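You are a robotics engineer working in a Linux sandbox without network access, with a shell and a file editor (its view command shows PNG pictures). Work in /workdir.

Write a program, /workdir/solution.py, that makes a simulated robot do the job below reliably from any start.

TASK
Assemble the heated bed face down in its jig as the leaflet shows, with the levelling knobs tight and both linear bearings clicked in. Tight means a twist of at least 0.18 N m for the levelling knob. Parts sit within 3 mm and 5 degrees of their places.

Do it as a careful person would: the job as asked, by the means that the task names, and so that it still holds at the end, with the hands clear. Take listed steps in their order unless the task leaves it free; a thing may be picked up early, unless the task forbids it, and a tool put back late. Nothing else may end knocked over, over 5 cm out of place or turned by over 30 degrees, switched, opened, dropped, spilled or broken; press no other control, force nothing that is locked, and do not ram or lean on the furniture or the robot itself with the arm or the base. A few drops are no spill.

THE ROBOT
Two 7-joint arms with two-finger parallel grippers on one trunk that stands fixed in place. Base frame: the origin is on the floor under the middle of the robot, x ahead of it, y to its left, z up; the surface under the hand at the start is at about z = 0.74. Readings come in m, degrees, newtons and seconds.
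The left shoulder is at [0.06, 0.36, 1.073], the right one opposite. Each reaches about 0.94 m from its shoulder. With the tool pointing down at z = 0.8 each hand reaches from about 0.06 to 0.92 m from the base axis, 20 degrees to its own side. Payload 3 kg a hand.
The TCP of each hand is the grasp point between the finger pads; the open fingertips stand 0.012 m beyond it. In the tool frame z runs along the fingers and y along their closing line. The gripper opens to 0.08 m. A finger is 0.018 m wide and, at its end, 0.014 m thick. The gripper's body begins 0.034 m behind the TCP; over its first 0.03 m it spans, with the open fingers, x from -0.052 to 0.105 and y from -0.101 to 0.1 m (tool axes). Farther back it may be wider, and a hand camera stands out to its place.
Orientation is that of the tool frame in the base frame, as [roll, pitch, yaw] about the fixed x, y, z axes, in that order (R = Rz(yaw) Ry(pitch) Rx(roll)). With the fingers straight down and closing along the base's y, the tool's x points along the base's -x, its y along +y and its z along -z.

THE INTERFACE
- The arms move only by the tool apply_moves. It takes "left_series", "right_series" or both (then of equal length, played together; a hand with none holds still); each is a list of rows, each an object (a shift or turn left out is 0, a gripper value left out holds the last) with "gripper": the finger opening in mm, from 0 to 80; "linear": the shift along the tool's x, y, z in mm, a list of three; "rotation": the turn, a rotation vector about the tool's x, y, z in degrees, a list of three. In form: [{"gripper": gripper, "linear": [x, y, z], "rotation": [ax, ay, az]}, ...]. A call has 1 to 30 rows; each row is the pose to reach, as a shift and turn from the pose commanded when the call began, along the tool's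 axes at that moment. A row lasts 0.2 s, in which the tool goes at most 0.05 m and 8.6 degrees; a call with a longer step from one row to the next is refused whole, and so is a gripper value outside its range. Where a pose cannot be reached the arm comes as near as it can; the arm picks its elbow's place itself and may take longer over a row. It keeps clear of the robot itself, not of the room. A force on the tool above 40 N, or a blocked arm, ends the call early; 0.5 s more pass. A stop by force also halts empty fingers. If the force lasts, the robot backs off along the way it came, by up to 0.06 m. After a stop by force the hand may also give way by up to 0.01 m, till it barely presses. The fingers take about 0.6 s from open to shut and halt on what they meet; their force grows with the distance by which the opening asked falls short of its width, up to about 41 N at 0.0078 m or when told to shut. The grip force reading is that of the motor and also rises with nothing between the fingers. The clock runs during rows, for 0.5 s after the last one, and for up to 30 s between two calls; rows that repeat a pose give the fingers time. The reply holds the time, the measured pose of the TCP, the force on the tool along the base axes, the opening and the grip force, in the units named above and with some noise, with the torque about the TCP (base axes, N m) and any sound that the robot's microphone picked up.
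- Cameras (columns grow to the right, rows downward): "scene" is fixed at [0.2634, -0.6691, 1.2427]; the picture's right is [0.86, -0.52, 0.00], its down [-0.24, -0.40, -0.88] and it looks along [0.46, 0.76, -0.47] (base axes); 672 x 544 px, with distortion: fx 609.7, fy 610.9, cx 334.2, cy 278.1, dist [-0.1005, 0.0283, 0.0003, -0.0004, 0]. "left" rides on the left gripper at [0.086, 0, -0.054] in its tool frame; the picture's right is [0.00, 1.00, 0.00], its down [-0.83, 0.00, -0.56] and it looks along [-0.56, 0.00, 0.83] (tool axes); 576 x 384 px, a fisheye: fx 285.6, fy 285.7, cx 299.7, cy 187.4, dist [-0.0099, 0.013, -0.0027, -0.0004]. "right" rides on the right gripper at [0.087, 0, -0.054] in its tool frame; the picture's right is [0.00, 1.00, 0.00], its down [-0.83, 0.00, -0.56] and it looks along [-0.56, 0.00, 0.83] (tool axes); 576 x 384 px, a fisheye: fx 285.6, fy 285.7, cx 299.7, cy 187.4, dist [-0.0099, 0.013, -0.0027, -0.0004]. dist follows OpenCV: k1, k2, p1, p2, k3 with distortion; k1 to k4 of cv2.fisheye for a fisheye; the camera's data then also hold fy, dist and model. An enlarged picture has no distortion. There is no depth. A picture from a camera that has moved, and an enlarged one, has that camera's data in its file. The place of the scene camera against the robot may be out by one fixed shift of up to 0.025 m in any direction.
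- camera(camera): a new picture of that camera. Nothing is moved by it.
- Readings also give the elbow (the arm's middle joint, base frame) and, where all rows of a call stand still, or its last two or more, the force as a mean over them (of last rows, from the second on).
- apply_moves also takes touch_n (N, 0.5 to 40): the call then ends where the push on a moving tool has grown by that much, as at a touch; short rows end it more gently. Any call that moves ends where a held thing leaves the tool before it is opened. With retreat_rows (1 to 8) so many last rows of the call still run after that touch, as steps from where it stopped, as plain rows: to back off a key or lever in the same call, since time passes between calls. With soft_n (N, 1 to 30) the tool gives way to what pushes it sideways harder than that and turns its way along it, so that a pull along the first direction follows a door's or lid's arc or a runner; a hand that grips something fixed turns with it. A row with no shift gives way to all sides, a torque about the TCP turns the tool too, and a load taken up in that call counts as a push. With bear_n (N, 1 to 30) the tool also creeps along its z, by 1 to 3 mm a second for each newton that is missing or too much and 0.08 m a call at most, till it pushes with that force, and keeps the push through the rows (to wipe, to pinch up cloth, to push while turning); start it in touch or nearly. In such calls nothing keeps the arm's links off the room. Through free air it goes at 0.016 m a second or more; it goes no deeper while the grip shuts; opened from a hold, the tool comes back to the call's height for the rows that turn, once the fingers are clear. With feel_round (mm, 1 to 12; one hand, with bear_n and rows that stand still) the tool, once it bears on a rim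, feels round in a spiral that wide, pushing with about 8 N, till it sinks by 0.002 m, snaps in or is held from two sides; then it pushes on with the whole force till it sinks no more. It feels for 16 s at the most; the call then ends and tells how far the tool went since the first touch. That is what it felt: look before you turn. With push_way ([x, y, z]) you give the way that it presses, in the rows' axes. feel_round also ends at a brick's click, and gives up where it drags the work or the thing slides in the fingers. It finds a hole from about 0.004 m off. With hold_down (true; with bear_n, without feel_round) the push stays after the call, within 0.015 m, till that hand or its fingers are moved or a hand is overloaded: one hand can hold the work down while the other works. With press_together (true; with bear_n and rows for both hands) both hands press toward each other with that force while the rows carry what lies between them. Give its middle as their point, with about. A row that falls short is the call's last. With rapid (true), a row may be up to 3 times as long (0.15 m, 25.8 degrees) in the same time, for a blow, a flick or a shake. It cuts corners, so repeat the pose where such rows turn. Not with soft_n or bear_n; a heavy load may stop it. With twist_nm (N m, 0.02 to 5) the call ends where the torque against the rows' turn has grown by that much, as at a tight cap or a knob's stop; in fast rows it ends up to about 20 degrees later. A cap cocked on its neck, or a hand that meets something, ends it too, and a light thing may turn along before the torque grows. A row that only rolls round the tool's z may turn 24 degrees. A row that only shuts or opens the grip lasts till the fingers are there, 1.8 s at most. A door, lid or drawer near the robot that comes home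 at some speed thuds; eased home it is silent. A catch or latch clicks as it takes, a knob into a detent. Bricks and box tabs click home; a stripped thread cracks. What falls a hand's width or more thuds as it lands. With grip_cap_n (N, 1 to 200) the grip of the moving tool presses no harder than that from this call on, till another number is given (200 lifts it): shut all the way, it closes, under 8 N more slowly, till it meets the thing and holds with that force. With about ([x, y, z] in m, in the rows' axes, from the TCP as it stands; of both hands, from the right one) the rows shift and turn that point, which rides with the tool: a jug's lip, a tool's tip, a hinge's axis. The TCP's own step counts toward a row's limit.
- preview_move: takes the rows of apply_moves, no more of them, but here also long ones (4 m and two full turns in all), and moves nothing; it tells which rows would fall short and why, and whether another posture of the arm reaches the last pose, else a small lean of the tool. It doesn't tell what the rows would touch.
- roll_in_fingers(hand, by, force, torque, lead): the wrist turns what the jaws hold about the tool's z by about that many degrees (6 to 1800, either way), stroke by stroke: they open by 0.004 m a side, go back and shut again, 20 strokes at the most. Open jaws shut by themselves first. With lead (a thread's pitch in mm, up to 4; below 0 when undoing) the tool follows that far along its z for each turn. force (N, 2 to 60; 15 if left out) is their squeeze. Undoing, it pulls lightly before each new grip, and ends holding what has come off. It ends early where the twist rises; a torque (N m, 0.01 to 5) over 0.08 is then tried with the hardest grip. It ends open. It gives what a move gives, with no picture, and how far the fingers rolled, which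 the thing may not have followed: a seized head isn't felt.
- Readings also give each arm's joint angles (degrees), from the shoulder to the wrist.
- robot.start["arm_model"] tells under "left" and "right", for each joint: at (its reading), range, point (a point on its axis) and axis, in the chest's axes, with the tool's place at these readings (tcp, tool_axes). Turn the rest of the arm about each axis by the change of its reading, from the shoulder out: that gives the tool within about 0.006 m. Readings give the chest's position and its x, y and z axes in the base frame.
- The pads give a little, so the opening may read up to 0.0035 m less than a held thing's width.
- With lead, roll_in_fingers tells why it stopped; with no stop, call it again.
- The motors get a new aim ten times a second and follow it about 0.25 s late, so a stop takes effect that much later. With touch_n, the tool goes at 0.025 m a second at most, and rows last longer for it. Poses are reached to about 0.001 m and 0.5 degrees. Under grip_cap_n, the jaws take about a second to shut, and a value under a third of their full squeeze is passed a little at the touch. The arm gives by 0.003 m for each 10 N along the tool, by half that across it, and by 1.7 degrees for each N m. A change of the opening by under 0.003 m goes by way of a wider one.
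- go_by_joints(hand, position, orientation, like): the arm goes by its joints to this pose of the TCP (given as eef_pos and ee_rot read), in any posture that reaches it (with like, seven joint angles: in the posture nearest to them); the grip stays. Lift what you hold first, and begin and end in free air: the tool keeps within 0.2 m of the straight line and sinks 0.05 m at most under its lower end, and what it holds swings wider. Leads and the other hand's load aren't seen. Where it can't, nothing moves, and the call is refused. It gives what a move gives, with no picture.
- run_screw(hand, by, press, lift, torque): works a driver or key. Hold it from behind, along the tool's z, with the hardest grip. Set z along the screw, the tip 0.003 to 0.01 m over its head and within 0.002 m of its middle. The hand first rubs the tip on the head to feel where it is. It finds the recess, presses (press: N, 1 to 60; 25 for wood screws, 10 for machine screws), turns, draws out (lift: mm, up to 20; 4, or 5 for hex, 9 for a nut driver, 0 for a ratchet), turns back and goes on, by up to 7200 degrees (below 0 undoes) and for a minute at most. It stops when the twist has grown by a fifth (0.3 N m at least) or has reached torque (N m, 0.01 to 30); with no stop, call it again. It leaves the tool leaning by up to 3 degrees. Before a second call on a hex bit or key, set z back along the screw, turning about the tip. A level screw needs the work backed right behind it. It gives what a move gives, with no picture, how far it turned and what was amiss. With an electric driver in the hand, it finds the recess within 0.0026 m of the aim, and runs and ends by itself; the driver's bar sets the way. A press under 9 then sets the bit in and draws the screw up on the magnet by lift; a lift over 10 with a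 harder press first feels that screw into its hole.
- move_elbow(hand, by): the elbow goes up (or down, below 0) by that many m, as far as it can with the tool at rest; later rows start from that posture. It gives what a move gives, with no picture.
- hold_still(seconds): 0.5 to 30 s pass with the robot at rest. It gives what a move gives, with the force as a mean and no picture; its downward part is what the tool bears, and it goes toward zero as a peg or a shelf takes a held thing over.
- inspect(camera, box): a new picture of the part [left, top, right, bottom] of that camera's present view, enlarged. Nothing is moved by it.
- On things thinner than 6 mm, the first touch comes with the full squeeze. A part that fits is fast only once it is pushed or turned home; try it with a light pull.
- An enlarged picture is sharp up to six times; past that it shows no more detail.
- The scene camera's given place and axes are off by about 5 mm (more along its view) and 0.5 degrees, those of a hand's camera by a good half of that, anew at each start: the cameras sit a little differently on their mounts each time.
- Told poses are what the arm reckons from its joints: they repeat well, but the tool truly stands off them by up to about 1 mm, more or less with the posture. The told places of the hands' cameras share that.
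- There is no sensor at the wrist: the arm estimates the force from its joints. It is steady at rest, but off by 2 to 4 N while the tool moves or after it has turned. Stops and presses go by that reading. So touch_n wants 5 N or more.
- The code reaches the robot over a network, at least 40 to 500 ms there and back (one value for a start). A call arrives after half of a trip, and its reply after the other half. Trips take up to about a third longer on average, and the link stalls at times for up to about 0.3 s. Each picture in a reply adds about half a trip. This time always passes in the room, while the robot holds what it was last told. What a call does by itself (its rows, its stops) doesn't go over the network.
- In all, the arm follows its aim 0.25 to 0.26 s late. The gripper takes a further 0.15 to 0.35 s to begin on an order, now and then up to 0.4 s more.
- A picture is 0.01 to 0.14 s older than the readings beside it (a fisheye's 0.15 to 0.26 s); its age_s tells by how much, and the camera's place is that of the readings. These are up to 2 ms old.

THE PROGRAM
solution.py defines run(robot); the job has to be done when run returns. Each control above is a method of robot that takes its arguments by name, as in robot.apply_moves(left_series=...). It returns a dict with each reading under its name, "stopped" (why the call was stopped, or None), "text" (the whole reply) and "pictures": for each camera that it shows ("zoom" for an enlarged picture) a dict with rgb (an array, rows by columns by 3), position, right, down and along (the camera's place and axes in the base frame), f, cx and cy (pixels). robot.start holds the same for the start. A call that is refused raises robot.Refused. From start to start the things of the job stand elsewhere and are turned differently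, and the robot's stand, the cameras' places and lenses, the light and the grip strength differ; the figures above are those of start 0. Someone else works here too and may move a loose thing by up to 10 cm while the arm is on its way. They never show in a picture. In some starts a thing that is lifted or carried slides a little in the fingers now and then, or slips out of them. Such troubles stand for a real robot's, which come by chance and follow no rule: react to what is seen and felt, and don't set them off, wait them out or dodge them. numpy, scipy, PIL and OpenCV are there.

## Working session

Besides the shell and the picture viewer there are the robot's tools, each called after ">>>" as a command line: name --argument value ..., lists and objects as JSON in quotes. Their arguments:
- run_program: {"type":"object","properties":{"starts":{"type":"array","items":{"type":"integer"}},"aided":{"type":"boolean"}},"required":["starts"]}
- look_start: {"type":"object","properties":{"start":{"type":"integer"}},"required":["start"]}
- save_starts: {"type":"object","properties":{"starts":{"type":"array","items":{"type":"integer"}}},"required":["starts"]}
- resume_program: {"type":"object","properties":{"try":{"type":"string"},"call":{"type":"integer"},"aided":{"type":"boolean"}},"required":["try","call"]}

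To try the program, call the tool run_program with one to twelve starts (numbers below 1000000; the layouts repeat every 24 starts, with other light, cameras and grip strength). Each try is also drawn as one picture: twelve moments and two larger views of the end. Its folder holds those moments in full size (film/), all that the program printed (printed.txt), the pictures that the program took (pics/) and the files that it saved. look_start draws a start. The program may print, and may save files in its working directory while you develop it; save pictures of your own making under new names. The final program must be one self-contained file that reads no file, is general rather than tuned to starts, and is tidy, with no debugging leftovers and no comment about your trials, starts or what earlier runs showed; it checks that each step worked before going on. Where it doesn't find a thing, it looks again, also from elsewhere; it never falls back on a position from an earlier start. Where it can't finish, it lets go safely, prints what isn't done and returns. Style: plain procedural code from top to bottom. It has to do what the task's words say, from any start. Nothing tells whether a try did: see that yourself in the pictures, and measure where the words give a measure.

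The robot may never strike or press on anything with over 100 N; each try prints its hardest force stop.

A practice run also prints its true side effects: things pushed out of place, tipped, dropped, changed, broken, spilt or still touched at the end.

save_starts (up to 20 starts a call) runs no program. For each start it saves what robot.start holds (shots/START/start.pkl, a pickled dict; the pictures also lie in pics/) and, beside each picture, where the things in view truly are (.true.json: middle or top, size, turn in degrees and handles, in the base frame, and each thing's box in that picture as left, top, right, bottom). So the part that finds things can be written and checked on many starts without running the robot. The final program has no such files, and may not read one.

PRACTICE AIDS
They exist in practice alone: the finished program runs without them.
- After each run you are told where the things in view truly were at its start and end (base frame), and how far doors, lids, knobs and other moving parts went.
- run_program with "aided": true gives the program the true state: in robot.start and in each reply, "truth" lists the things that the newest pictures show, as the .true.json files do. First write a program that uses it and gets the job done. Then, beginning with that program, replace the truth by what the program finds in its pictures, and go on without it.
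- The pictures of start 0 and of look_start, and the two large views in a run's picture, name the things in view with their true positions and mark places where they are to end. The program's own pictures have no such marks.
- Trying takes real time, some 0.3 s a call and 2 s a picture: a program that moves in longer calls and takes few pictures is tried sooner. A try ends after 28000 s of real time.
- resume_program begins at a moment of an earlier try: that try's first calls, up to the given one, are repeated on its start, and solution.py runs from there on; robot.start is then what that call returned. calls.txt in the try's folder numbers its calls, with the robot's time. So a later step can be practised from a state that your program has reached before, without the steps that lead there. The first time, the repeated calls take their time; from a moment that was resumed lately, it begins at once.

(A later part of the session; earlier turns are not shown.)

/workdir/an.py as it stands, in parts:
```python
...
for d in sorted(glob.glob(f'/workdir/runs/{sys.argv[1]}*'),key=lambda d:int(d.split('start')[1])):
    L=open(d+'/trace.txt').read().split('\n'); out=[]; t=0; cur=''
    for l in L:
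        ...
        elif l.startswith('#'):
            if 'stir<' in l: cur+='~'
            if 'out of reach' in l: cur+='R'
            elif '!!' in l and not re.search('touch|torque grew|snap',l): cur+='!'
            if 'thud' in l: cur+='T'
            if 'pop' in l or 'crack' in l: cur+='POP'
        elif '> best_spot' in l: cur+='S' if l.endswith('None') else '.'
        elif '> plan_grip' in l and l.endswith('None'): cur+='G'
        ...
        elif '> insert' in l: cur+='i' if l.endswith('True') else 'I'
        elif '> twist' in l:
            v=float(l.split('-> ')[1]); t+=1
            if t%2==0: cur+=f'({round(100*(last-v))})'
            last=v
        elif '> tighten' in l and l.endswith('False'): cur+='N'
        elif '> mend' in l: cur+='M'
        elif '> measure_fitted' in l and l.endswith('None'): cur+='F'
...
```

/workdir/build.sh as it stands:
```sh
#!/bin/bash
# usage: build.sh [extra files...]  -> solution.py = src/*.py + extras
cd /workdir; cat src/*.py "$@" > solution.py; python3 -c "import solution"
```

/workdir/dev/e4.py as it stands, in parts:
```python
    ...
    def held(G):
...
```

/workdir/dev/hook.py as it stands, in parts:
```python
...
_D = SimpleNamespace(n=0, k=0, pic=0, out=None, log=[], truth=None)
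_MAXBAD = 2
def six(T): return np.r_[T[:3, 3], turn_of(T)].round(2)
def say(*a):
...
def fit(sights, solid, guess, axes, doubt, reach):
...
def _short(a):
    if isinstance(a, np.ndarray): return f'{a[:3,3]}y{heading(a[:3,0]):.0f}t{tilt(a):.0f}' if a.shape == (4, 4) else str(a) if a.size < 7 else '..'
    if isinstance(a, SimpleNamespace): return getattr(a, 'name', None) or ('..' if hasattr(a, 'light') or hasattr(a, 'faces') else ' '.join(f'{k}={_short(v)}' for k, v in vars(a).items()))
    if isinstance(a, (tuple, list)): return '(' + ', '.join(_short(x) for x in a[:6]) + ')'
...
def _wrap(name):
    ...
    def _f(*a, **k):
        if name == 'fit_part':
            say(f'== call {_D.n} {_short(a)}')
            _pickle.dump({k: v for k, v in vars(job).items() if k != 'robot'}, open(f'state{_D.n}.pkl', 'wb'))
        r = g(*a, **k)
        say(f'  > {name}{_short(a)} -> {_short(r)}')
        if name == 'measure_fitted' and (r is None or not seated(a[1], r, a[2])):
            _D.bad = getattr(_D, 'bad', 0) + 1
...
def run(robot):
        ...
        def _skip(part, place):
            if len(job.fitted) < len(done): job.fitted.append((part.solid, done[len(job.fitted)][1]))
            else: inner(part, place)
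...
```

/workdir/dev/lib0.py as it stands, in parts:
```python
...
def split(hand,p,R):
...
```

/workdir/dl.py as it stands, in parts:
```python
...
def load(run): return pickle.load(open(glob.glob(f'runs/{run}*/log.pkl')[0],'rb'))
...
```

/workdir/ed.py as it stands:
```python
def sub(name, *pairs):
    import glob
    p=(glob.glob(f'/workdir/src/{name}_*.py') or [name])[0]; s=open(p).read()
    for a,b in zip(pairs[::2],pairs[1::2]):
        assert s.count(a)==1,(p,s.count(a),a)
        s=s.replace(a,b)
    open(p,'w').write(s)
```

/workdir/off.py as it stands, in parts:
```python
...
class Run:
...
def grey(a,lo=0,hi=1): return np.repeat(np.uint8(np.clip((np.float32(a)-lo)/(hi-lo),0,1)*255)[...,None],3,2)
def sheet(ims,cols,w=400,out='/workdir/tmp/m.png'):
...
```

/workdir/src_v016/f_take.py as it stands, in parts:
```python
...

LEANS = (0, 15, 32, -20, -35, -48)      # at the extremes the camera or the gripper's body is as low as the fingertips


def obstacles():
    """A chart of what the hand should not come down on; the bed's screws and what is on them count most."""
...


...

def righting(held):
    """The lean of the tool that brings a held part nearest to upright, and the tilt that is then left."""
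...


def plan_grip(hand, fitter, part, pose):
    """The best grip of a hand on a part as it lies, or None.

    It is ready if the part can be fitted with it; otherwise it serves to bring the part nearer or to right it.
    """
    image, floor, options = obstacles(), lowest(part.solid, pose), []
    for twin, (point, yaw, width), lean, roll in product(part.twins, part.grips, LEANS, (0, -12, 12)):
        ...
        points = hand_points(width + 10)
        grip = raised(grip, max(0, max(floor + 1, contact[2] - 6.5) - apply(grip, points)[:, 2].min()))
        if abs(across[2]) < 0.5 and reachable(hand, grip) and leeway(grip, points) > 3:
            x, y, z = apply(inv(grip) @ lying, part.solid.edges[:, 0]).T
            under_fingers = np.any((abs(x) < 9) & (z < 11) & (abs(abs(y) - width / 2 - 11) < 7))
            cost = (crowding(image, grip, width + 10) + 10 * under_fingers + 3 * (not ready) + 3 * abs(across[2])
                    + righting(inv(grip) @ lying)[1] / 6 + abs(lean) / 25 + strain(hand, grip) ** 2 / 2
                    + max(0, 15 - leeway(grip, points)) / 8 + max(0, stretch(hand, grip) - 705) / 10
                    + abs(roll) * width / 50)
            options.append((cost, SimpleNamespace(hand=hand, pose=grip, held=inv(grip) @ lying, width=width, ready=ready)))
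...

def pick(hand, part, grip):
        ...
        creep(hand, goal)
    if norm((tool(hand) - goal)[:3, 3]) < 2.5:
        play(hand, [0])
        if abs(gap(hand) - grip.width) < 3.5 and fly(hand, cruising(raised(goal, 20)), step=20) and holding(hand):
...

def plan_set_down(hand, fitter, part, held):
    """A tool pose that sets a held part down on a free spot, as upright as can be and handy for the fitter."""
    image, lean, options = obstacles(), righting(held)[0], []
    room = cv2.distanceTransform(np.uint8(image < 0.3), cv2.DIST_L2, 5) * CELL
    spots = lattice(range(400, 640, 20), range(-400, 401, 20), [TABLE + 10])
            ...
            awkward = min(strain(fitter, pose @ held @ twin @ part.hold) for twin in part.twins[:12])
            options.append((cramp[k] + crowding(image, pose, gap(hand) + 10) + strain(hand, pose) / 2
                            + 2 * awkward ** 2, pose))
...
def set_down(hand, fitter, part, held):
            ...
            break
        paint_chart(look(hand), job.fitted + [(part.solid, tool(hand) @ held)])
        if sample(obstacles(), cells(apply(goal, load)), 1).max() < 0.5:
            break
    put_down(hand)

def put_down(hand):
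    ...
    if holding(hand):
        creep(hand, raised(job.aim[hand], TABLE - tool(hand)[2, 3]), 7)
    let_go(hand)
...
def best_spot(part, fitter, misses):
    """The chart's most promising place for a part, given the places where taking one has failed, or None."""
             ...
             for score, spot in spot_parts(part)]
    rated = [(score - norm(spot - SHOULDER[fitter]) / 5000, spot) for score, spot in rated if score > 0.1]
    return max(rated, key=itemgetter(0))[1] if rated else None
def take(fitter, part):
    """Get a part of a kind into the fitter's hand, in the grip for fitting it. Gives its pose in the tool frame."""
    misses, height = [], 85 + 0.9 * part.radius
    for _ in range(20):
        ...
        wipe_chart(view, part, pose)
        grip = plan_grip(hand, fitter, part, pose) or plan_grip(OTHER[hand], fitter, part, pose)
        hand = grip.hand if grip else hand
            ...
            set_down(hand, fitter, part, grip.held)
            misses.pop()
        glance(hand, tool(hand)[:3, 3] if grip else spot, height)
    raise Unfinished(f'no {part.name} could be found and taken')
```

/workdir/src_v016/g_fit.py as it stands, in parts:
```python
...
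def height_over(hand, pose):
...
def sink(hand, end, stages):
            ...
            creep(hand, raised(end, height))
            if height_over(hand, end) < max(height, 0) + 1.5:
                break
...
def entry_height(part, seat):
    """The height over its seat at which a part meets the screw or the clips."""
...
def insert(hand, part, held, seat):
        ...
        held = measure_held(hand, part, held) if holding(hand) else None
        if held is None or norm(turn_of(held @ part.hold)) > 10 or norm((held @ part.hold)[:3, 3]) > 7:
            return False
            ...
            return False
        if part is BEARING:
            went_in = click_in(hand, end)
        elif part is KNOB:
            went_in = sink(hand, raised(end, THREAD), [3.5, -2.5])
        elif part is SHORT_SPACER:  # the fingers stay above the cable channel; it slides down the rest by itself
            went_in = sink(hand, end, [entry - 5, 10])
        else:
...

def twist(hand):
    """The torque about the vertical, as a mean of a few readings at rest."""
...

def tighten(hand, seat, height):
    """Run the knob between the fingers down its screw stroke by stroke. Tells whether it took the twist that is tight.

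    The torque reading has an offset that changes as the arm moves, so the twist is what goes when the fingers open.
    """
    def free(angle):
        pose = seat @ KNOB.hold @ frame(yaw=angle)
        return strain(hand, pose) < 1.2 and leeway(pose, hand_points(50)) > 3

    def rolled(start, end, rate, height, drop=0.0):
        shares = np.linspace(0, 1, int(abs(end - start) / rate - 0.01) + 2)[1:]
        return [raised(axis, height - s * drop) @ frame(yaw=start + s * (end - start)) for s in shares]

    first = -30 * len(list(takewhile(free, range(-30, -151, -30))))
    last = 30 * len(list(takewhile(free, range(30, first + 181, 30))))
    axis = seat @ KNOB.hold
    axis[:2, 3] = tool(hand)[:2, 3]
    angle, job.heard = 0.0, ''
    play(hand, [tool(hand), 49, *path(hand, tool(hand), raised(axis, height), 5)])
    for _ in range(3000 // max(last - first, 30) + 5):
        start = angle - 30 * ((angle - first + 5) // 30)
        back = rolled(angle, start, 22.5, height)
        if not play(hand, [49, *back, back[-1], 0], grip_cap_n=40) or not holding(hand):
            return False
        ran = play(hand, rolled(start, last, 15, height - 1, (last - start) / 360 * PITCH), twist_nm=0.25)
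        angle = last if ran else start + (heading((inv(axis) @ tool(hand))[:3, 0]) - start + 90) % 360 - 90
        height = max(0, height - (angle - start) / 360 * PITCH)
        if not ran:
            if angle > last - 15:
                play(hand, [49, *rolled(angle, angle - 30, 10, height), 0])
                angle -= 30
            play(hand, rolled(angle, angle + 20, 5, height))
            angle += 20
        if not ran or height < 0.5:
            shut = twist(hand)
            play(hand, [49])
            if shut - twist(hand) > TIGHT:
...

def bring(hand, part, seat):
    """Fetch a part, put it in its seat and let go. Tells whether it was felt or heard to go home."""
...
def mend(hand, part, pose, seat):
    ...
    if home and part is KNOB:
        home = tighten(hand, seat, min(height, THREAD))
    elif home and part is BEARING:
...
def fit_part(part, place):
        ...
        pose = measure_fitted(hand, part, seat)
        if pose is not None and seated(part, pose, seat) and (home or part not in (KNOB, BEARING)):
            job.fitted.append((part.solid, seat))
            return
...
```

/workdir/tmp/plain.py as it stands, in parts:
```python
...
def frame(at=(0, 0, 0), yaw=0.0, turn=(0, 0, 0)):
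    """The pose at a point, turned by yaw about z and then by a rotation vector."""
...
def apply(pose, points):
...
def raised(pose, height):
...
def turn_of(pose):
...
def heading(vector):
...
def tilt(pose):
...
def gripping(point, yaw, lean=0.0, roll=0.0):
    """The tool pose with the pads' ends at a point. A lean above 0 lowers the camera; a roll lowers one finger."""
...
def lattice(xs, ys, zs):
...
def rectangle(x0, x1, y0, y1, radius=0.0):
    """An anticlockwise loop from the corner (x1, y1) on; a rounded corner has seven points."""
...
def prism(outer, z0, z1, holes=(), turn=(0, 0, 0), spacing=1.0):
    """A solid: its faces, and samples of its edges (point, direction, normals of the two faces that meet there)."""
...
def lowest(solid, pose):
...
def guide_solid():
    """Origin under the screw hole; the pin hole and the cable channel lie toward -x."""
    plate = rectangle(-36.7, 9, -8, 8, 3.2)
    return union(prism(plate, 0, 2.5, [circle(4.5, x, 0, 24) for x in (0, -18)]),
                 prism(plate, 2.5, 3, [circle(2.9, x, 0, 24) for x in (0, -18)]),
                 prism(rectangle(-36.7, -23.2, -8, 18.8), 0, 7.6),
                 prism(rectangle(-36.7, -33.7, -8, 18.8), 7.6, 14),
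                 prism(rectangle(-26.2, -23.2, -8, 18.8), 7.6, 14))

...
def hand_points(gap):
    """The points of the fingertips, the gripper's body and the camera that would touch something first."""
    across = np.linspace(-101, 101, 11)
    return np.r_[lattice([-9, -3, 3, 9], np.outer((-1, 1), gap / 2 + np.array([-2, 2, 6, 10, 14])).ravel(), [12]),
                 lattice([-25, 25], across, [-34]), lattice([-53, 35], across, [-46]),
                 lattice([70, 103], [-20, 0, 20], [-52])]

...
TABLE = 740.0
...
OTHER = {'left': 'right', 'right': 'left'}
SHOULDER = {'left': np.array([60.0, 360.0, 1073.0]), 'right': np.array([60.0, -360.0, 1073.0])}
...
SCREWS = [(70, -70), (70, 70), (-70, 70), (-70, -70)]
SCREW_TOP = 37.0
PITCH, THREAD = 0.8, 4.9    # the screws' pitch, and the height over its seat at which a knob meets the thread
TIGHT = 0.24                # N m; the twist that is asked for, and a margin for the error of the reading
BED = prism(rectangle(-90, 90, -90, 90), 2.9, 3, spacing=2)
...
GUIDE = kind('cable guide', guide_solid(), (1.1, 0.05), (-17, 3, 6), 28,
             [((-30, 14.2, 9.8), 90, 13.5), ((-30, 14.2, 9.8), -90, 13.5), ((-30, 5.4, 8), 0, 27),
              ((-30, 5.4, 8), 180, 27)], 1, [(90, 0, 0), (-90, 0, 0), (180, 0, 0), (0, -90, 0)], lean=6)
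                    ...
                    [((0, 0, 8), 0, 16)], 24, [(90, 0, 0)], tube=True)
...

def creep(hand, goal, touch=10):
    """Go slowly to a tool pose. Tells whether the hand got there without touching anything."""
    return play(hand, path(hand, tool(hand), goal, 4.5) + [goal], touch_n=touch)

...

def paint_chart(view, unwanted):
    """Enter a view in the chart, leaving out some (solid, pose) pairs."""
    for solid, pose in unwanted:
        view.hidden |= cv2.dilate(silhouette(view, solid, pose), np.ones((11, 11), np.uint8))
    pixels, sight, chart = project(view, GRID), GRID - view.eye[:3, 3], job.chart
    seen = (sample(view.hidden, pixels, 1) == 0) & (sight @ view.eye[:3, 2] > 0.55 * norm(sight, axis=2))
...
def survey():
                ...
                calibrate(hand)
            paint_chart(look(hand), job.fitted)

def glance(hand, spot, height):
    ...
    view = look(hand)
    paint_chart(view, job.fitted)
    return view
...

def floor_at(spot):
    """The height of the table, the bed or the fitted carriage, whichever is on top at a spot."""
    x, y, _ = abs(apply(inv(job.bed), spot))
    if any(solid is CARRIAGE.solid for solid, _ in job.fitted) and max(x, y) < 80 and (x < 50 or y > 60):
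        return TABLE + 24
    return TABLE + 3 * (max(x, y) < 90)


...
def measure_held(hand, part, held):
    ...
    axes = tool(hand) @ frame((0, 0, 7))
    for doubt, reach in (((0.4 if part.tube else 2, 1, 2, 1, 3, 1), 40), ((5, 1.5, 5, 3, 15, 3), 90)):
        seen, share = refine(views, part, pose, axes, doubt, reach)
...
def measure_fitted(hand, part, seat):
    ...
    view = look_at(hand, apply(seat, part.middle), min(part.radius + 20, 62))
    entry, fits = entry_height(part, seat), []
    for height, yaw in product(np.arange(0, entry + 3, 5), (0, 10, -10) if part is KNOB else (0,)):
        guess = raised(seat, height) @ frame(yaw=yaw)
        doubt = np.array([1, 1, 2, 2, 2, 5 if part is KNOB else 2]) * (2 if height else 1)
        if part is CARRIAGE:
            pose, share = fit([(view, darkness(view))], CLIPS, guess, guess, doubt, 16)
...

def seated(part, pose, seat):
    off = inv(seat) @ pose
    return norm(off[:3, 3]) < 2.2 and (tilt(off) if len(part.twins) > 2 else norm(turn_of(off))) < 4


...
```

View /workdir/tmp/m.png

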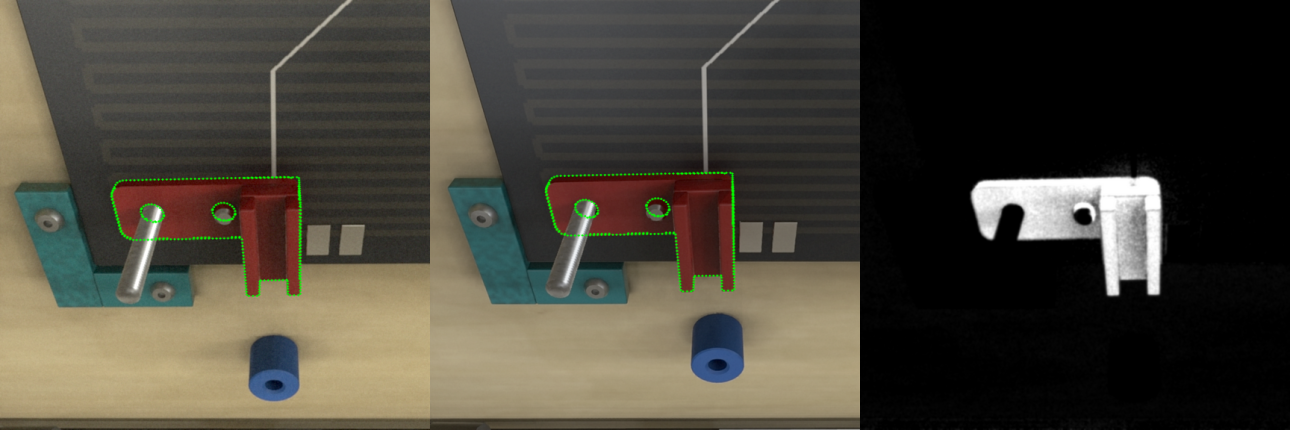

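```bash
cd /workdir
cat > sl.py <<'E'
import pickle,sys,glob,numpy as np
for f in sorted(glob.glob(f'/workdir/runs/{sys.argv[1]}*/calls.pkl')):
    d=pickle.load(open(f,'rb'))['log']
    for i,(name,kw,r,_,_) in enumerate(d):
        if 'left the tool' in r['text']:
            h='left' if 'left_series' in kw else 'right'; p=[x[2] for x in d[:i] if 'clock' in x[2]][-1]
            new=lambda a,b:[(t['name'][-7:],t['centre'],t['tilt']) for t in a['truth'] if 'carriage' in t['name'] or t['size'][0]<.05 if not any(np.linalg.norm(np.subtract(t['centre'],u['centre']))<.004 for u in b['truth'])]
            print(f.split('/')[-2],i+1,r['stopped'][:14],len(kw[h+'_series']),p[h+'_eef_pos'],r[h+'_eef_pos'],new(r,p),new(d[i+3][2],p))
E
python3 sl.py 016; python3 - <<'E'
import glob,re,numpy as np
for f in sorted(glob.glob('/workdir/runs/016*/trace.txt')):
    for l in open(f):
        m=re.search(r'measure_held.*d=\[(.*)\] q=(.*)',l)
        if m:
            d=np.array(m[1].split(),float)
            if abs(d[:3]).max()>2.2 or abs(d[3:5]).max()>4 or float(m[2])<.78: print(f.split('/')[-2][9:],l.split()[0],d,m[2])
E
grep -h -B6 'pick(.*False' runs/016_start{6,7,27}/trace.txt | cut -c1-125 | grep -v 'plan_grip\|match\|pick('|tail -12; grep -B2 -m1 -A9 'stir' <(sed -n '/== call 330/,$p' runs/016_start5/trace.txt) | cut -c1-100
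```

```text
016_start27 124 stopped in row 11 [0.4929, -0.0739, 0.8124] [0.6135, 0.2074, 0.8119] [(' spacer', [0.544, 0.031, 0.748], 90)] [(' spacer', [0.544, 0.031, 0.748], 90)]
016_start5 870 stopped in row 18 [0.6004, -0.0796, 0.8121] [0.6007, -0.0794, 0.7678] [('bearing', [0.596, -0.081, 0.747], 11)] [('bearing', [0.596, -0.081, 0.747], 11)]
016_start8 39 stopped in row 24 [0.5434, -0.1366, 0.8117] [0.598, -0.0735, 0.8116] [('e guide', [0.575, -0.101, 0.747], 0)] [('e guide', [0.575, -0.101, 0.747], 0)]
016_start8 182 stopped in row 12 [0.8323, 0.1887, 0.8122] [0.728, 0.2268, 0.8124] [(' spacer', [0.846, 0.193, 0.749], 180)] [(' spacer', [0.846, 0.193, 0.749], 180)]
016_start9 193 stopped in row 11 [0.5408, -0.1236, 0.8116] [0.6257, 0.0504, 0.8125] [(' spacer', [0.558, -0.108, 0.748], 90)] [(' spacer', [0.558, -0.108, 0.748], 90)]
2 fit82 [-1.7  0.1  0.4 -0.2  0.3  0.3] 0.64
2 fit83 [-2.3 -0.1  0.9  0.2  0.   0.9] 0.67
27 fit56 [ 0.1  0.8  1.2 -0.8  0.2  0.7] 0.59
27 fit57 [ 2.9  0.7 -0.8 -2.2 -2.8  1.7] 0.88
27 fit127 [-0.5  0.2  2.1 -0.1  1.8 -0.1] 0.36
27 fit128 [0.2 0.3 1.2 0.6 4.6 9.6] 0.96
27 fit129 [ 0.7 -0.2  1.1 -0.1  2.7  0.2] 0.37
27 fit130 [-0.1  0.4  1.4 -0.7  4.8  8.9] 0.95
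4 fit6 [ 0.9 -1.8 -0.2  0.3 -0.9 -0.6] 0.24
4 fit7 [  1.8  -0.4   0.2   8.3 -20.2  -3.7] 1.00
4 fit32 [-0.  -1.3  0.5  0.3 -1.1 -0.1] 0.48
4 fit33 [-0.5 -0.2  0.6  8.7 -2.6 -2. ] 1.00
5 fit155 [-0. -0.  0.  0.  0. -0.] 0.00
5 fit156 [-0. -0.  0.  0.  0. -0.] 0.00
6 fit256 [ 0.  0. -0.  0. -0.  0.] 0.00
6 fit257 [ 0.  0. -0.  0. -0.  0.] 0.00
9 fit71 [-0.2  0.5 -3.8 -0.   1.6 -0. ] 1.00
9 fit94 [-0.2 -0.2  0.9 -1.1  1.4  0.8] 0.56
9 fit173 [ 0. -0. -0.  0.  0.  0.] 0.00
9 fit174 [ 0. -0. -0.  0.  0.  0.] 0.00
#158 225 l pick<take<bring [546.7  22.9 814.6] F=[ 0 -3  0] Tz=0.15 g=25.6/0 q=-11,-33 
#159 226 l fly<pick<take [545.8  23.5 777.8] F=[ 1 -2 -1] Tz=0.35 g=25.6/0 q=-11,-32 
#160 228 l creep<pick<take [546.3  23.6 756.1] F=[0 0 1] Tz=-0.02 g=25.6/0 q=-10,-31 
#161 229 l pick<take<bring [546.2  23.4 756.5] F=[ 0 -1  1] Tz=-0.05 g=15.3/21 q=-10,-32 
#162 231 l fly<pick<take [546.1  23.  811.8] F=[-1 -1  1] Tz=-0.09 g=15.3/21 q=-10,-33 
--
  fit123 pic120 refine<measure_loose at=[ 798.8 -164.3  740. ] d=[-0.1  0.2 -0.1  0.  -0.  -0. ] q=0.99
#627 1020 r pick<take<bring [ 798.5 -164.1  812. ] F=[ 0 -1  1] Tz=0.23 g=50.0/0 q=22,-46 
#628 1021 r fly<pick<take [ 799.  -164.3  775.5] F=[-2 -1  1] Tz=0.2 g=50.0/0 q=22,-46 
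#629 1024 r creep<pick<take [ 798.7 -164.   753.8] F=[ 1  0 -1] Tz=-0.06 g=50.0/0 q=21,-47 
#630 1025 r pick<take<bring [ 798.7 -164.   754. ] F=[1 0 0] Tz=-0.06 g=39.1/21 q=21,-47 
#631 1027 r fly<pick<take [ 798.4 -163.9  811.7] F=[2 0 0] Tz=0.06 g=39.1/20 q=24,-46 
#352 667 l creep<sink<insert [654.5 187.9 790.8] F=[ 1  0 -2] Tz=-0.06 g=13.5/39 q=-21,-88 
#353 669 l creep<sink<insert [655.  187.7 781.8] F=[-3  2  7] Tz=0.01 g=13.5/39 q=-21,-88 
#354 672 l stir<sink<insert [655.3 187.7 781.7] F=[-1 -2  6] Tz=-0.08 g=13.5/39 q=-21,-87 
#355 674 l creep<sink<insert [655.3 187.7 781.7] F=[0 0 5] Tz=-0.03 g=13.5/39 q=-21,-87 
#356 677 l stir<sink<insert [655.4 187.4 781.7] F=[-1  0  5] Tz=-0.12 g=13.5/39 q=-21,-87 
#357 679 l creep<sink<insert [655.4 187.4 781.7] F=[0 0 6] Tz=-0.02 g=13.5/39 q=-21,-87 
#358 682 l stir<sink<insert [655.2 187.4 781.6] F=[3 1 8] Tz=-0.05 g=13.5/39 q=-20,-87 
#359 684 l creep<sink<insert [655.2 187.4 781.6] F=[1 0 6] Tz=-0.07 g=13.5/39 q=-20,-87 
  > sink(left, [654.5 187.7 780.2]y90t179, (10.50, -2.50)) -> True
  > insert(left, carriage, [-0. -0. 17.]y-180t180, [654.4 188.7 761.4]y-90t0) -> True
#360 686 l let_go<bring<fit_part [655.1 187.4 781.5] F=[ 0  0 -1] Tz=0.03 g=17.7/0 q=-20,-87 
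#361 688 l fly<let_go<bring [654.9 188.  836.1] F=[-1 -3  0] Tz=-0.03 g=17.7/0 q=-24,-86 
```

```bash
cd /workdir && python3 - <<'E'
from ed import sub
sub('a',"plate = rectangle(-36.7, 9, -8, 8, 3.2)","plate = rectangle(-36.8, 9.1, -8, 8, 3.2)",
"prism(rectangle(-36.7, -23.2, -8, 18.8), 0, 7.6)","prism(rectangle(-36.8, -23.2, -7.9, 18.7), 3, 7.8)",
"prism(rectangle(-36.7, -33.7, -8, 18.8), 7.6, 14)","prism(rectangle(-36.8, -33.6, -7.9, 18.7), 7.8, 13.9)",
"prism(rectangle(-26.2, -23.2, -8, 18.8), 7.6, 14)","prism(rectangle(-26.4, -23.2, -7.9, 18.7), 7.8, 13.9)",
"TIGHT = 0.24                # N m; the twist that is asked for, and a margin for the error of the reading","TIGHT = 0.18                # N m")
sub('b','''def creep(hand, goal, touch=10):''','''def creep(hand, goal, touch=10, step=3.5):''',"path(hand, tool(hand), goal, 4.5)","path(hand, tool(hand), goal, step)")
sub('d','''    for solid, pose in unwanted:
        view.hidden |= cv2.dilate(silhouette(view, solid, pose), np.ones((11, 11), np.uint8))
''','''    for part, pose in job.fitted + list(held):
        if part is not CARRIAGE or held:
            view.hidden |= cv2.dilate(silhouette(view, part.solid, pose), np.ones((11, 11), np.uint8))
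''','''def paint_chart(view, unwanted):
    """Enter a view in the chart, leaving out some (solid, pose) pairs."""''','''def paint_chart(view, *held):
    """Enter a view in the chart, leaving out the small fitted parts and a held (part, pose)."""''',
"paint_chart(look(hand), job.fitted)","paint_chart(look(hand))","paint_chart(view, job.fitted)","paint_chart(view)")
sub('e','''def floor_at(spot):
    """The height of the table, the bed or the fitted carriage, whichever is on top at a spot."""
    x, y, _ = abs(apply(inv(job.bed), spot))
    if any(solid is CARRIAGE.solid for solid, _ in job.fitted) and max(x, y) < 80 and (x < 50 or y > 60):
        return TABLE + 24
    return TABLE + 3 * (max(x, y) < 90)
''','''def floor_at(spots):
    """The height of the table, the bed or the fitted carriage, whichever is on top at one or more spots."""
    x, y, _ = np.moveaxis(abs(apply(inv(job.bed), spots)), -1, 0)
    carriage = any(part is CARRIAGE for part, _ in job.fitted) & (np.maximum(x, y) < 80) & ((x < 50) | (y > 60))
    return TABLE + 3 * (np.maximum(x, y) < 90) + 21 * carriage
''','''    if part is BEARING:
        return fit([(view, darkness(view)) for view in views], SEAL, guess, axes, doubt, reach)
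    return fit([(view, likeness(view, part.colour)) for view in views], part.solid, guess, axes, doubt, reach)
''','''    if part is BEARING:
        return fit([(view, darkness(view)) for view in views], SEAL, guess, axes, doubt, reach)
    sights = [(view, likeness(view, part.colour)) for view in views]
    guesses = [guess @ frame(yaw=yaw) for yaw in ((0, -10, 10) if part is KNOB else (0,))]
    return max((fit(sights, part.solid, guess, axes, doubt, reach) for guess in guesses), key=itemgetter(1))
''','''    entry, fits = entry_height(part, seat), []
    for height, yaw in product(np.arange(0, entry + 3, 5), (0, 10, -10) if part is KNOB else (0,)):
        guess = raised(seat, height) @ frame(yaw=yaw)
        doubt = np.array([1, 1, 2, 2, 2, 5 if part is KNOB else 2]) * (2 if height else 1)
''','''    fits = []
    for height in np.arange(0, entry_height(part, seat) + 3, 5):
        guess = raised(seat, height)
        doubt = (2, 2, 4, 4, 4, 5) if height else (0.7, 0.7, 0.5, 1, 1, 4)
''','''def seated(part, pose, seat):
    off = inv(seat) @ pose
    return norm(off[:3, 3]) < 2.2 and (tilt(off) if len(part.twins) > 2 else norm(turn_of(off))) < 4
''','''def within(part, off, shift, turn):
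    """Whether a part's offset from a pose is small; a round part may be spun about its axis."""
    return norm(off[:3, 3]) < shift and (tilt(off) if len(part.twins) > 2 else norm(turn_of(off))) < turn
''',"(0.4 if part.tube else 2, 1, 2, 1, 3, 1), 40)","(0.4 if part.tube else 2, 1, 2, 1, 3, 3 if part is KNOB else 1), 40)")
s=open('src/f_take.py').read()
a,b=s.index('def obstacles'),s.index('def righting')
s=s[:a]+'''def relief():
    """A chart of how high things stand over the table, or may stand where they are not known."""
    image = clutter(job.chart) * np.where(abs(GRID[..., 1] - job.bed[1, 3]) < 520, 42, 75)
    image = np.where(floor_at(GRID) > TABLE, floor_at(GRID) - TABLE, image)
    known = [apply(job.bed, [(x, y, SCREW_TOP)]) for x, y in SCREWS]
    known += [apply(pose, (CLIPS if part is CARRIAGE else part.solid).edges[:, 0]) for part, pose in job.fitted]
    points, tops = np.concatenate(known), np.zeros_like(image)
    np.maximum.at(tops, tuple(np.int32(cells(points) + 0.5).T[::-1]), points[:, 2] - TABLE + 6)
    return cv2.GaussianBlur(np.float32(np.maximum(image, maximum_filter(tops, 5))), (0, 0), 1.0)


def crowding(heights, pose, opening):
    """About how many of the hand's lowest points would be inside something."""
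    points = apply(pose, hand_points(opening))
    return np.clip((TABLE + sample(heights, cells(points), 75) - points[:, 2]) / 8, 0, 1).sum()


'''+s[b:]
open('src/f_take.py','w').write(s)
sub('f',"image, floor, options = obstacles(), lowest(part.solid, pose), []","heights, floor, options = relief(), lowest(part.solid, pose), []",
"def plan_grip(hand, fitter, part, pose):","def plan_grip(hand, fitter, part, pose, failed):",
'''    """The best grip of a hand on a part as it lies, or None.
''','''    """The best grip of a hand on a part as it lies, given the tool poses that have failed, or None.
''',
'''        grip = raised(grip, max(0, max(floor + 1, contact[2] - 6.5) - apply(grip, points)[:, 2].min()))
        if abs(across[2]) < 0.5 and''','''        lift = max(0, max(floor + 1, contact[2] - 6.5) - apply(grip, points)[:, 2].min())
        grip = raised(grip, lift)
        if lift < 8.5 and abs(across[2]) < 0.5 and''',
"cost = (crowding(image, grip, width + 10)","cost = (crowding(heights, grip, width + 10)",
"+ abs(roll) * width / 50)","+ abs(roll) * width / 50 + 4 * sum(within(GUIDE, inv(grip) @ other, 6, 20) for other in failed))",
'''    if norm((tool(hand) - goal)[:3, 3]) < 2.5:
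        play(hand, [0])''','''    if norm((tool(hand) - goal)[:3, 3]) < 4.5:
        play(hand, [tool(hand), 0], grip_cap_n=200)''',
'''    image, lean, options = obstacles(), righting(held)[0], []
    room = cv2.distanceTransform(np.uint8(image < 0.3), cv2.DIST_L2, 5) * CELL''','''    heights, lean, options = relief(), righting(held)[0], []
    room = cv2.distanceTransform(np.uint8((heights < 12) & (floor_at(GRID) == TABLE)), cv2.DIST_L2, 5) * CELL''',
"crowding(image, pose, gap(hand) + 10)","crowding(heights, pose, gap(hand) + 10)",
'''        paint_chart(look(hand), job.fitted + [(part.solid, tool(hand) @ held)])
        if sample(obstacles(), cells(apply(goal, load)), 1).max() < 0.5:
            break
''','''        paint_chart(look(hand), (part, tool(hand) @ held))
        if sample(relief(), cells(apply(goal, load)), 75).max() < 20:
            if fly(hand, raised(goal, 24), step=20):
                creep(hand, raised(goal, -1))
            let_go(hand)
            return
''',"TABLE - tool(hand)[2, 3]), 7)","TABLE - tool(hand)[2, 3]), 7, 2)",
"    misses, height = [], 85 + 0.9 * part.radius","    misses, failed, height = [], [], 85 + 0.9 * part.radius",
"plan_grip(hand, fitter, part, pose) or plan_grip(OTHER[hand], fitter, part, pose)","plan_grip(hand, fitter, part, pose, failed) or plan_grip(OTHER[hand], fitter, part, pose, failed)",
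'''            misses.pop()
''','''            misses.pop()
        elif grip:
            failed.append(grip.pose)
''',
"    rated = [(score - norm(spot - SHOULDER[fitter]) / 5000, spot) for score, spot in rated if score > 0.1]",
"""    rated = [(score + 0.15 * (floor_at(spot) > TABLE) - norm(spot - SHOULDER[fitter]) / 5000, spot)
             for score, spot in rated if score > 0.1]""")
sub('a',"    across = np.linspace(-101, 101, 11)","    across = np.linspace(-101, 101, 21)","lattice([70, 103], [-20, 0, 20], [-52])","lattice([70, 87, 103], range(-20, 21, 10), [-52])")
s=open('src/g_fit.py').read()
a,b=s.index('def twist('),s.index('def bring(')
s=s[:a]+'''def tighten(hand, seat, height):
    """Run the knob between the fingers down its screw from a height. Tells whether it stood the twist that is tight.

    The squeeze is limited, so the fingers slip before the thread suffers. The torque reading has an offset that
    changes with the arm's posture, so the twist is taken as what goes when the fingers open, over several strokes.
    """
    def free(angle):
        pose = seat @ KNOB.hold @ frame(yaw=angle)
        return strain(hand, pose) < 1.2 and leeway(pose, hand_points(50)) > 3

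    def rolled(start, end, rate, height, drop=0.0):
        shares = np.linspace(0, 1, int(abs(end - start) / rate - 0.01) + 2)[1:]
        return [raised(axis, height - s * drop) @ frame(yaw=start + s * (end - start)) for s in shares]

    first = -30 * len(list(takewhile(free, range(-30, -151, -30))))
    last = 30 * len(list(takewhile(free, range(30, first + 181, 30))))
    axis = seat @ KNOB.hold
    axis[:2, 3] = tool(hand)[:2, 3]
    angle, twists, job.heard = 0, [], ''
    play(hand, [tool(hand), 49, *path(hand, tool(hand), raised(axis, height), 5)])
    while len(twists) < 20 and sum(twist >= TIGHT for twist in twists[-5:]) < 3:
        stroke = max(30, last - first) if height > 0 else min(60, max(30, last - first))
        back, drop = rolled(angle, last - stroke, 22.5, height), np.clip(stroke / 360 * PITCH, 0, max(height, 0))
        if not (play(hand, [*back, back[-1], 0], grip_cap_n=30) and holding(hand)
                and play(hand, rolled(last - stroke, last, 15, height - 1, drop))):
            return False
        angle, height, shut = last, height - drop, job.readings[hand + '_ft_torque'][2]
        play(hand, [49])
        if height <= 0:
            twists.append(shut - job.readings[hand + '_ft_torque'][2])
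    if 'crack' in job.heard:
        raise Unfinished('a thread was heard to strip')
    return sum(twist >= TIGHT for twist in twists[-5:]) >= 3


'''+s[b:]
open('src/g_fit.py','w').write(s)
sub('g',"if height_over(hand, end) < max(height, 0) + 1.5:","if height_over(hand, end) < max(height, 1.3) + 1.5:",
"if held is None or norm(turn_of(held @ part.hold)) > 10 or norm((held @ part.hold)[:3, 3]) > 7:","if held is None or not within(part, held @ part.hold, 7, 10):",
"tighten(hand, seat, min(height, THREAD))","tighten(hand, seat, np.clip(height, 0, THREAD))",
"seated(part, pose, seat) and","within(part, inv(seat) @ pose, 2.8, 4.5) and",
"job.fitted.append((part.solid, seat))","job.fitted.append((part, seat))")
sub('dev/hook.py',"not seated(a[1], r, a[2])","not within(a[1], inv(a[2]) @ r, 2.8, 4.5)","job.fitted.append((part.solid, done","job.fitted.append((part, done","_MAXBAD = 2","_MAXBAD = 4",
"""            say(f'== call {_D.n} {_short(a)}')
""","""            say(f'== call {_D.n} {_short(a)}'); _D.bad = 0; _D.s0 = job.surveys
""","""        r = g(*a, **k)
        say(""","""        if name == 'best_spot' and job.surveys - _D.s0 > _MAXBAD: raise Unfinished('dev stop surveys')
        r = g(*a, **k)
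        say(""")
sub('an.py',"""            if 'stir<' in l: cur+='~'
""","""            if 'stir<' in l: cur+='~'
            if ' tighten<' in l:
                v=float(l.split('Tz=')[1].split()[0])
                if re.search(r'g=[45][0-9.]+/0',l): tw.append(round(100*(last-v)))
                last=v
""","out=[]; t=0;","out=[]; tw=[]; last=0;","""        elif '> twist' in l:
            v=float(l.split('-> ')[1]); t+=1
            if t%2==0: cur+=f'({round(100*(last-v))})'
            last=v
        elif '> tighten' in l and l.endswith('False'): cur+='N'
""","""        elif '> tighten' in l: cur+=f'{len(tw)-1}'+str(tw[-5:]).replace(' ','')+'N'*l.endswith('False'); tw=[]
""")
E
cat > dev/drop.py <<'E'

# inject one drop per chosen part near its seat
_insert = insert
def insert(hand, part, held, seat):
    if not hasattr(_D, 'rng'):
        _D.rng = np.random.default_rng(int(job.wood['left'].sum() * 7 + job.bed[1, 3]) + _SEED); _D.dropped = set()
    k = len(job.fitted)
    if k not in _D.dropped and k in _DROPS:
        _D.dropped.add(k)
        rng = _D.rng
        goal = cruising(seat @ inv(held)); d = (tool(hand) - goal)[:3, 3] * (1, 1, 0)
        back = 0 if rng.random() < .3 else rng.uniform(15, 110)
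        way = d / norm(d)
        if not travel(hand, frame(way * (back + 45 * (back > 0))) @ goal, apply(held, part.solid.edges[::20, 0])): return False
        step = inv(job.aim[hand])[:3, :3] @ (-way * 20 * (back > 0))
        send('apply_moves', **{hand + '_series': [dict(linear=(step * (i + 1)).tolist(), gripper=gap(hand) + 20) for i in range(4)]})
        job.aim[hand] = tool(hand); send('hold_still', seconds=1.0)
        nm = part.name.split()[-1]
        say('  DROP', part.name, round(back), [(t['centre'], t['yaw'], t['tilt']) for t in job.readings.get('truth', []) if nm in t['name']])
        return False
    return _insert(hand, part, held, seat)
_SEED = 0
_DROPS = range(12)
E
./build.sh dev/hook.py && cat > tmp/g2.py <<'E'
exec(open('/workdir/off.py').read())
import time
vars(job).update(pickle.load(open('runs/016_start5/state146.pkl','rb')))
job.fitted=[(p,T) for p,(_,T) in zip([GUIDE,SHORT_SPACER,SPACER,SPACER],job.fitted)]
view=Run('016_start5').view(59); paint_chart(view); pose=frame((908.2,-114.4,739.6),20); wipe_chart(view,SPACER,pose)
t=time.time(); g=plan_grip('right','left',SPACER,pose,[]); print(time.time()-t,six(g.pose),tilt(g.pose),g.held[:3,3],lean_and_twist('right',g.pose))
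print(six(plan_set_down('right','left',SPACER,g.held)), best_spot(KNOB,'left',[]))
sheet([grey(relief(),0,75)[::-1,::-1]],1,900)
E
python3 tmp/g2.py
```

```text
Traceback (most recent call last):
  File "/workdir/tmp/g2.py", line 6, in <module>
    t=time.time(); g=plan_grip('right','left',SPACER,pose,[]); print(time.time()-t,six(g.pose),tilt(g.pose),g.held[:3,3],lean_and_twist('right',g.pose))
                                                                                       ^^^^^^
AttributeError: 'NoneType' object has no attribute 'pose'
```

View /workdir/tmp/m.png

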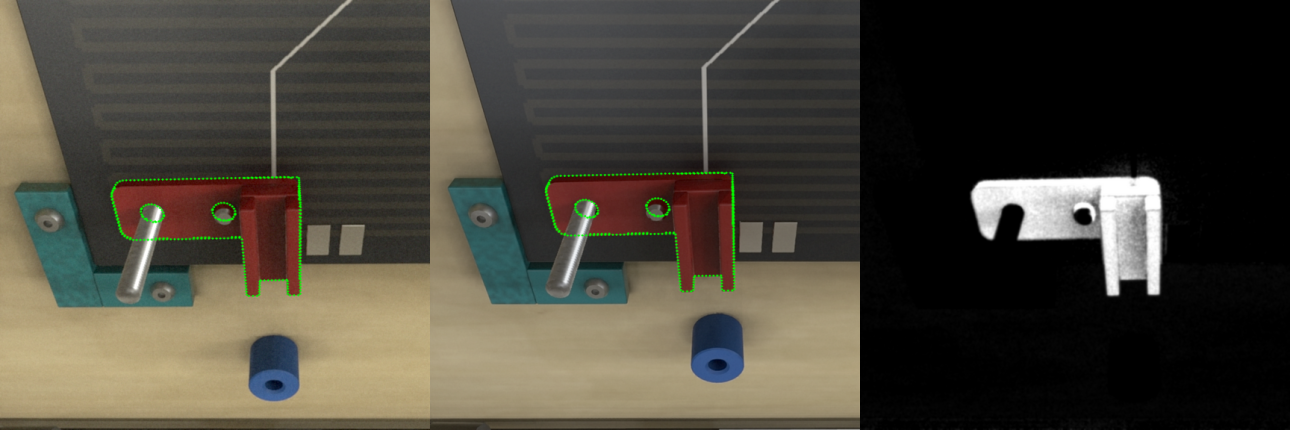

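```bash
cd /workdir && grep 'plan_grip(right, left, spacer, \[ 90' runs/016_start5/trace.txt | cut -c36-170 | tail -2; cat > tmp/g3.py <<'E'
exec(open('/workdir/off.py').read())
vars(job).update(pickle.load(open('runs/016_start5/state146.pkl','rb')))
print(np.c_[GRID[0,:,1],job.backdrop][230:320:6].T)
for lean,yaw in product((32,-35,-48),range(-25,60,15)):
    g=gripping((908.2,-114.4,751),yaw+180*(lean<0),lean)
    if stretch('right',g)<730: print(lean,yaw,round(stretch('right',g)),round(lean_and_twist('right',g)[1]),round(leeway(g,hand_points(26))),apply(g,hand_points(26))[:,2].min().round())
print([t for x in Run('016_start5').log for t in x[2]['truth'] if 'leaf' in t['name']][:1])
im=grey(job.chart.bare,-1,1); im[np.int32((job.backdrop-260)/2),np.arange(im.shape[1])]=(255,0,0)
sheet([im[::-1,::-1].copy()],1,900)
E
python3 tmp/g3.py
```

```text
[ 908.2 -114.4  739.6]y20t0) -> hand=right pose=[ 904.5 -118.2  773.5]y22t131 held=[-21.3   6.1  26.2]y180t131 width=16 ready=False
[ 908.1 -112.3  739.7]y10t0) -> hand=right pose=[ 903.8 -115.4  773.6]y12t131 held=[-21.3   6.1  26.2]y180t131 width=16 ready=False
[[-200. -188. -176. -164. -152. -140. -128. -116. -104.  -92.  -80.  -68.  -56.  -44.  -32.]
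 [1058. 1058. 1058. 1058. 1058. 1058. 1058. 1058. 1058. 1058. 1058. 1058. 1058. 1058.  818.]]
32 -10 727 26 -78 742.0
32 5 721 11 -54 742.0
32 20 720 -4 -32 742.0
32 35 723 -19 -11 742.0
-35 -10 723 -154 -72 742.0
-35 5 717 -169 -48 742.0
-35 20 716 -184 -26 742.0
-35 35 719 -199 3 742.0
-35 50 728 -214 107 742.0
-48 -25 724 -139 -89 741.0
-48 -10 712 -154 -63 741.0
-48 5 709 -169 -38 741.0
-48 20 709 -184 -15 741.0
-48 35 710 -199 12 741.0
-48 50 717 -214 113 741.0
[{'name': 'leaflet', 'centre': [0.913, 0.173, 0.873], 'size': [0.42, 0.193, 0.265], 'yaw': -91.0, 'tilt': 0, 'foot_top_z': [0.74, 1.005]}]
```

View /workdir/tmp/m.png

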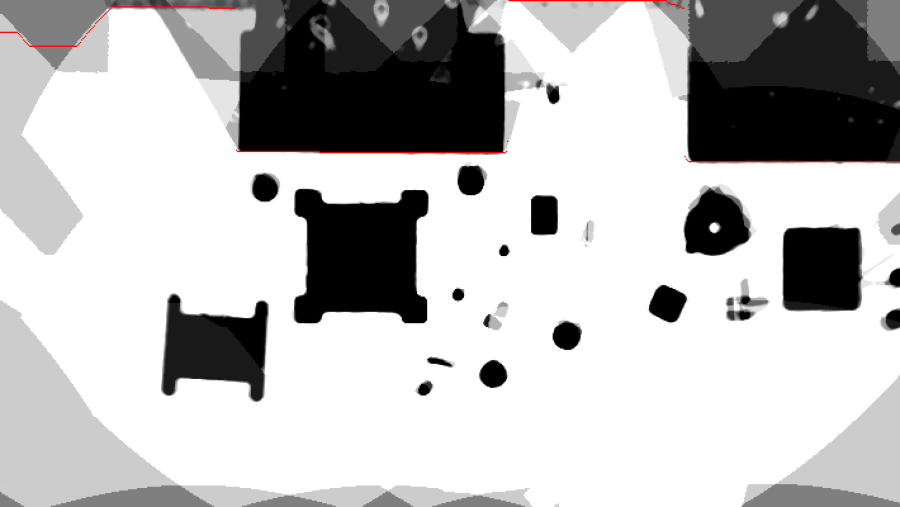

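```bash
cd /workdir && python3 - <<'E'
from ed import sub
sub('b',"-198 <","-190 <")
s=open('src/f_take.py').read()
a,b=s.index('def plan_grip'),s.index('def plan_set_down')
s=s[:a]+'''def plan_grip(hand, fitter, part, pose, failed):
    """The best grip of a hand on a part as it lies, given the tool poses that have failed, or None.

    It is ready if the part can be fitted with it; otherwise it serves to bring the part nearer or to right it.
    """
    heights, floor, options = relief(), lowest(part.solid, pose), []
    for twin, (point, yaw, width), lean, (roll, shift) in product(part.twins, part.grips, LEANS, SIDESTEPS):
        lying, opening = pose @ twin, width + 10 + 2 * abs(shift)
        across, contact = (lying @ gripping(point, yaw))[:3, 1], apply(lying, point)
        ready = (hand, (point, yaw, width), lean, roll, shift) == (fitter, part.grips[0], 0, 0, 0) and tilt(lying) < 8
        centred = lying @ part.hold if ready else gripping(contact, heading(across) - 90, lean, roll)
        points = hand_points(opening)
        lift = max(0, max(floor + 1, contact[2] - 6.5) - apply(centred, points)[:, 2].min())
        grip, held = raised(centred, lift) @ frame((0, shift, 0)), inv(raised(centred, lift)) @ lying
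        if opening <= 80 and lift < 8.5 and abs(across[2]) < 0.5 and reachable(hand, grip) and leeway(grip, points) > 3:
            x, y, z = apply(held, part.solid.edges[:, 0]).T
            under_fingers = np.any((abs(x) < 9) & (z < 11) & (abs(abs(y) - width / 2 - 11) < 7))
            cost = (crowding(heights, grip, opening) + 10 * under_fingers + 3 * (not ready) + 3 * abs(across[2])
                    + righting(held)[1] / 6 + abs(lean) / 25 + abs(roll) * width / 50 + 1.6 * abs(shift) ** 0.5
                    + strain(hand, grip) ** 2 / 2 + max(0, stretch(hand, grip) - 705) / 10
                    + max(0, 15 - leeway(grip, points)) / 8
                    + 4 * sum(norm((grip - other)[:3] * (20, 20, 20, 1)) < 10 for other in failed))
            options.append((cost, SimpleNamespace(hand=hand, pose=grip, lying=lying, held=held, width=width,
                                                  opening=opening, ready=ready)))
    return min(options, key=itemgetter(0))[1] if options else None


def pick(hand, part, grip):
    """Look at a part once more from above a planned grip, take it and lift it. Tells whether it is held."""
    if not travel(hand, raised(grip.pose, max(58, 1.35 * part.radius))):
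        return False
    pose = measure_loose(look_at(hand, apply(grip.lying, part.middle), part.radius + 14), part, grip.lying)
    if pose is None:
        return False
    goal = pose @ inv(grip.lying) @ grip.pose
    play(hand, [grip.opening])
    if fly(hand, raised(goal, 22)):
        creep(hand, goal)
    if norm((tool(hand) - goal)[:3, 3]) < 4.5:
        play(hand, [0], grip_cap_n=200)
        if abs(gap(hand) - grip.width) < 3.5 and fly(hand, cruising(raised(goal, 20)), step=20) and holding(hand):
            return True
    let_go(hand)
    return False


'''+s[b:]
s=s.replace("as low as the fingertips\n","as low as the fingertips\nSIDESTEPS = ((0, 0), (-12, 0), (12, 0), (0, -14), (0, 14), (0, -27), (0, 27))   # (roll, shift along the closing line)\n")
open('src/f_take.py','w').write(s)
sub('dev/hook.py',"for k, v in vars(a).items()))","for k, v in vars(a).items() if k not in ('hand', 'lying', 'width')))")
E
sed -i 's/^sheet.*//; s/g.held\[:3,3\]/g.held[:3,3],g.opening/' tmp/g2.py; python3 tmp/g2.py; ./build.sh dev/hook.py dev/drop.py
```

```text
0.6566555500030518 [885.13 -99.89 759.05 -63.38 135.92  18.17] 148.0 [ 7.16 -0.   18.46] 80 (array([ 24.51, -20.57,   0.  ]), np.float64(-32.503131470719154))
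[ 620.96  -23.58  759.15 -124.3    95.38   35.64] [468. -20. 745.]
```

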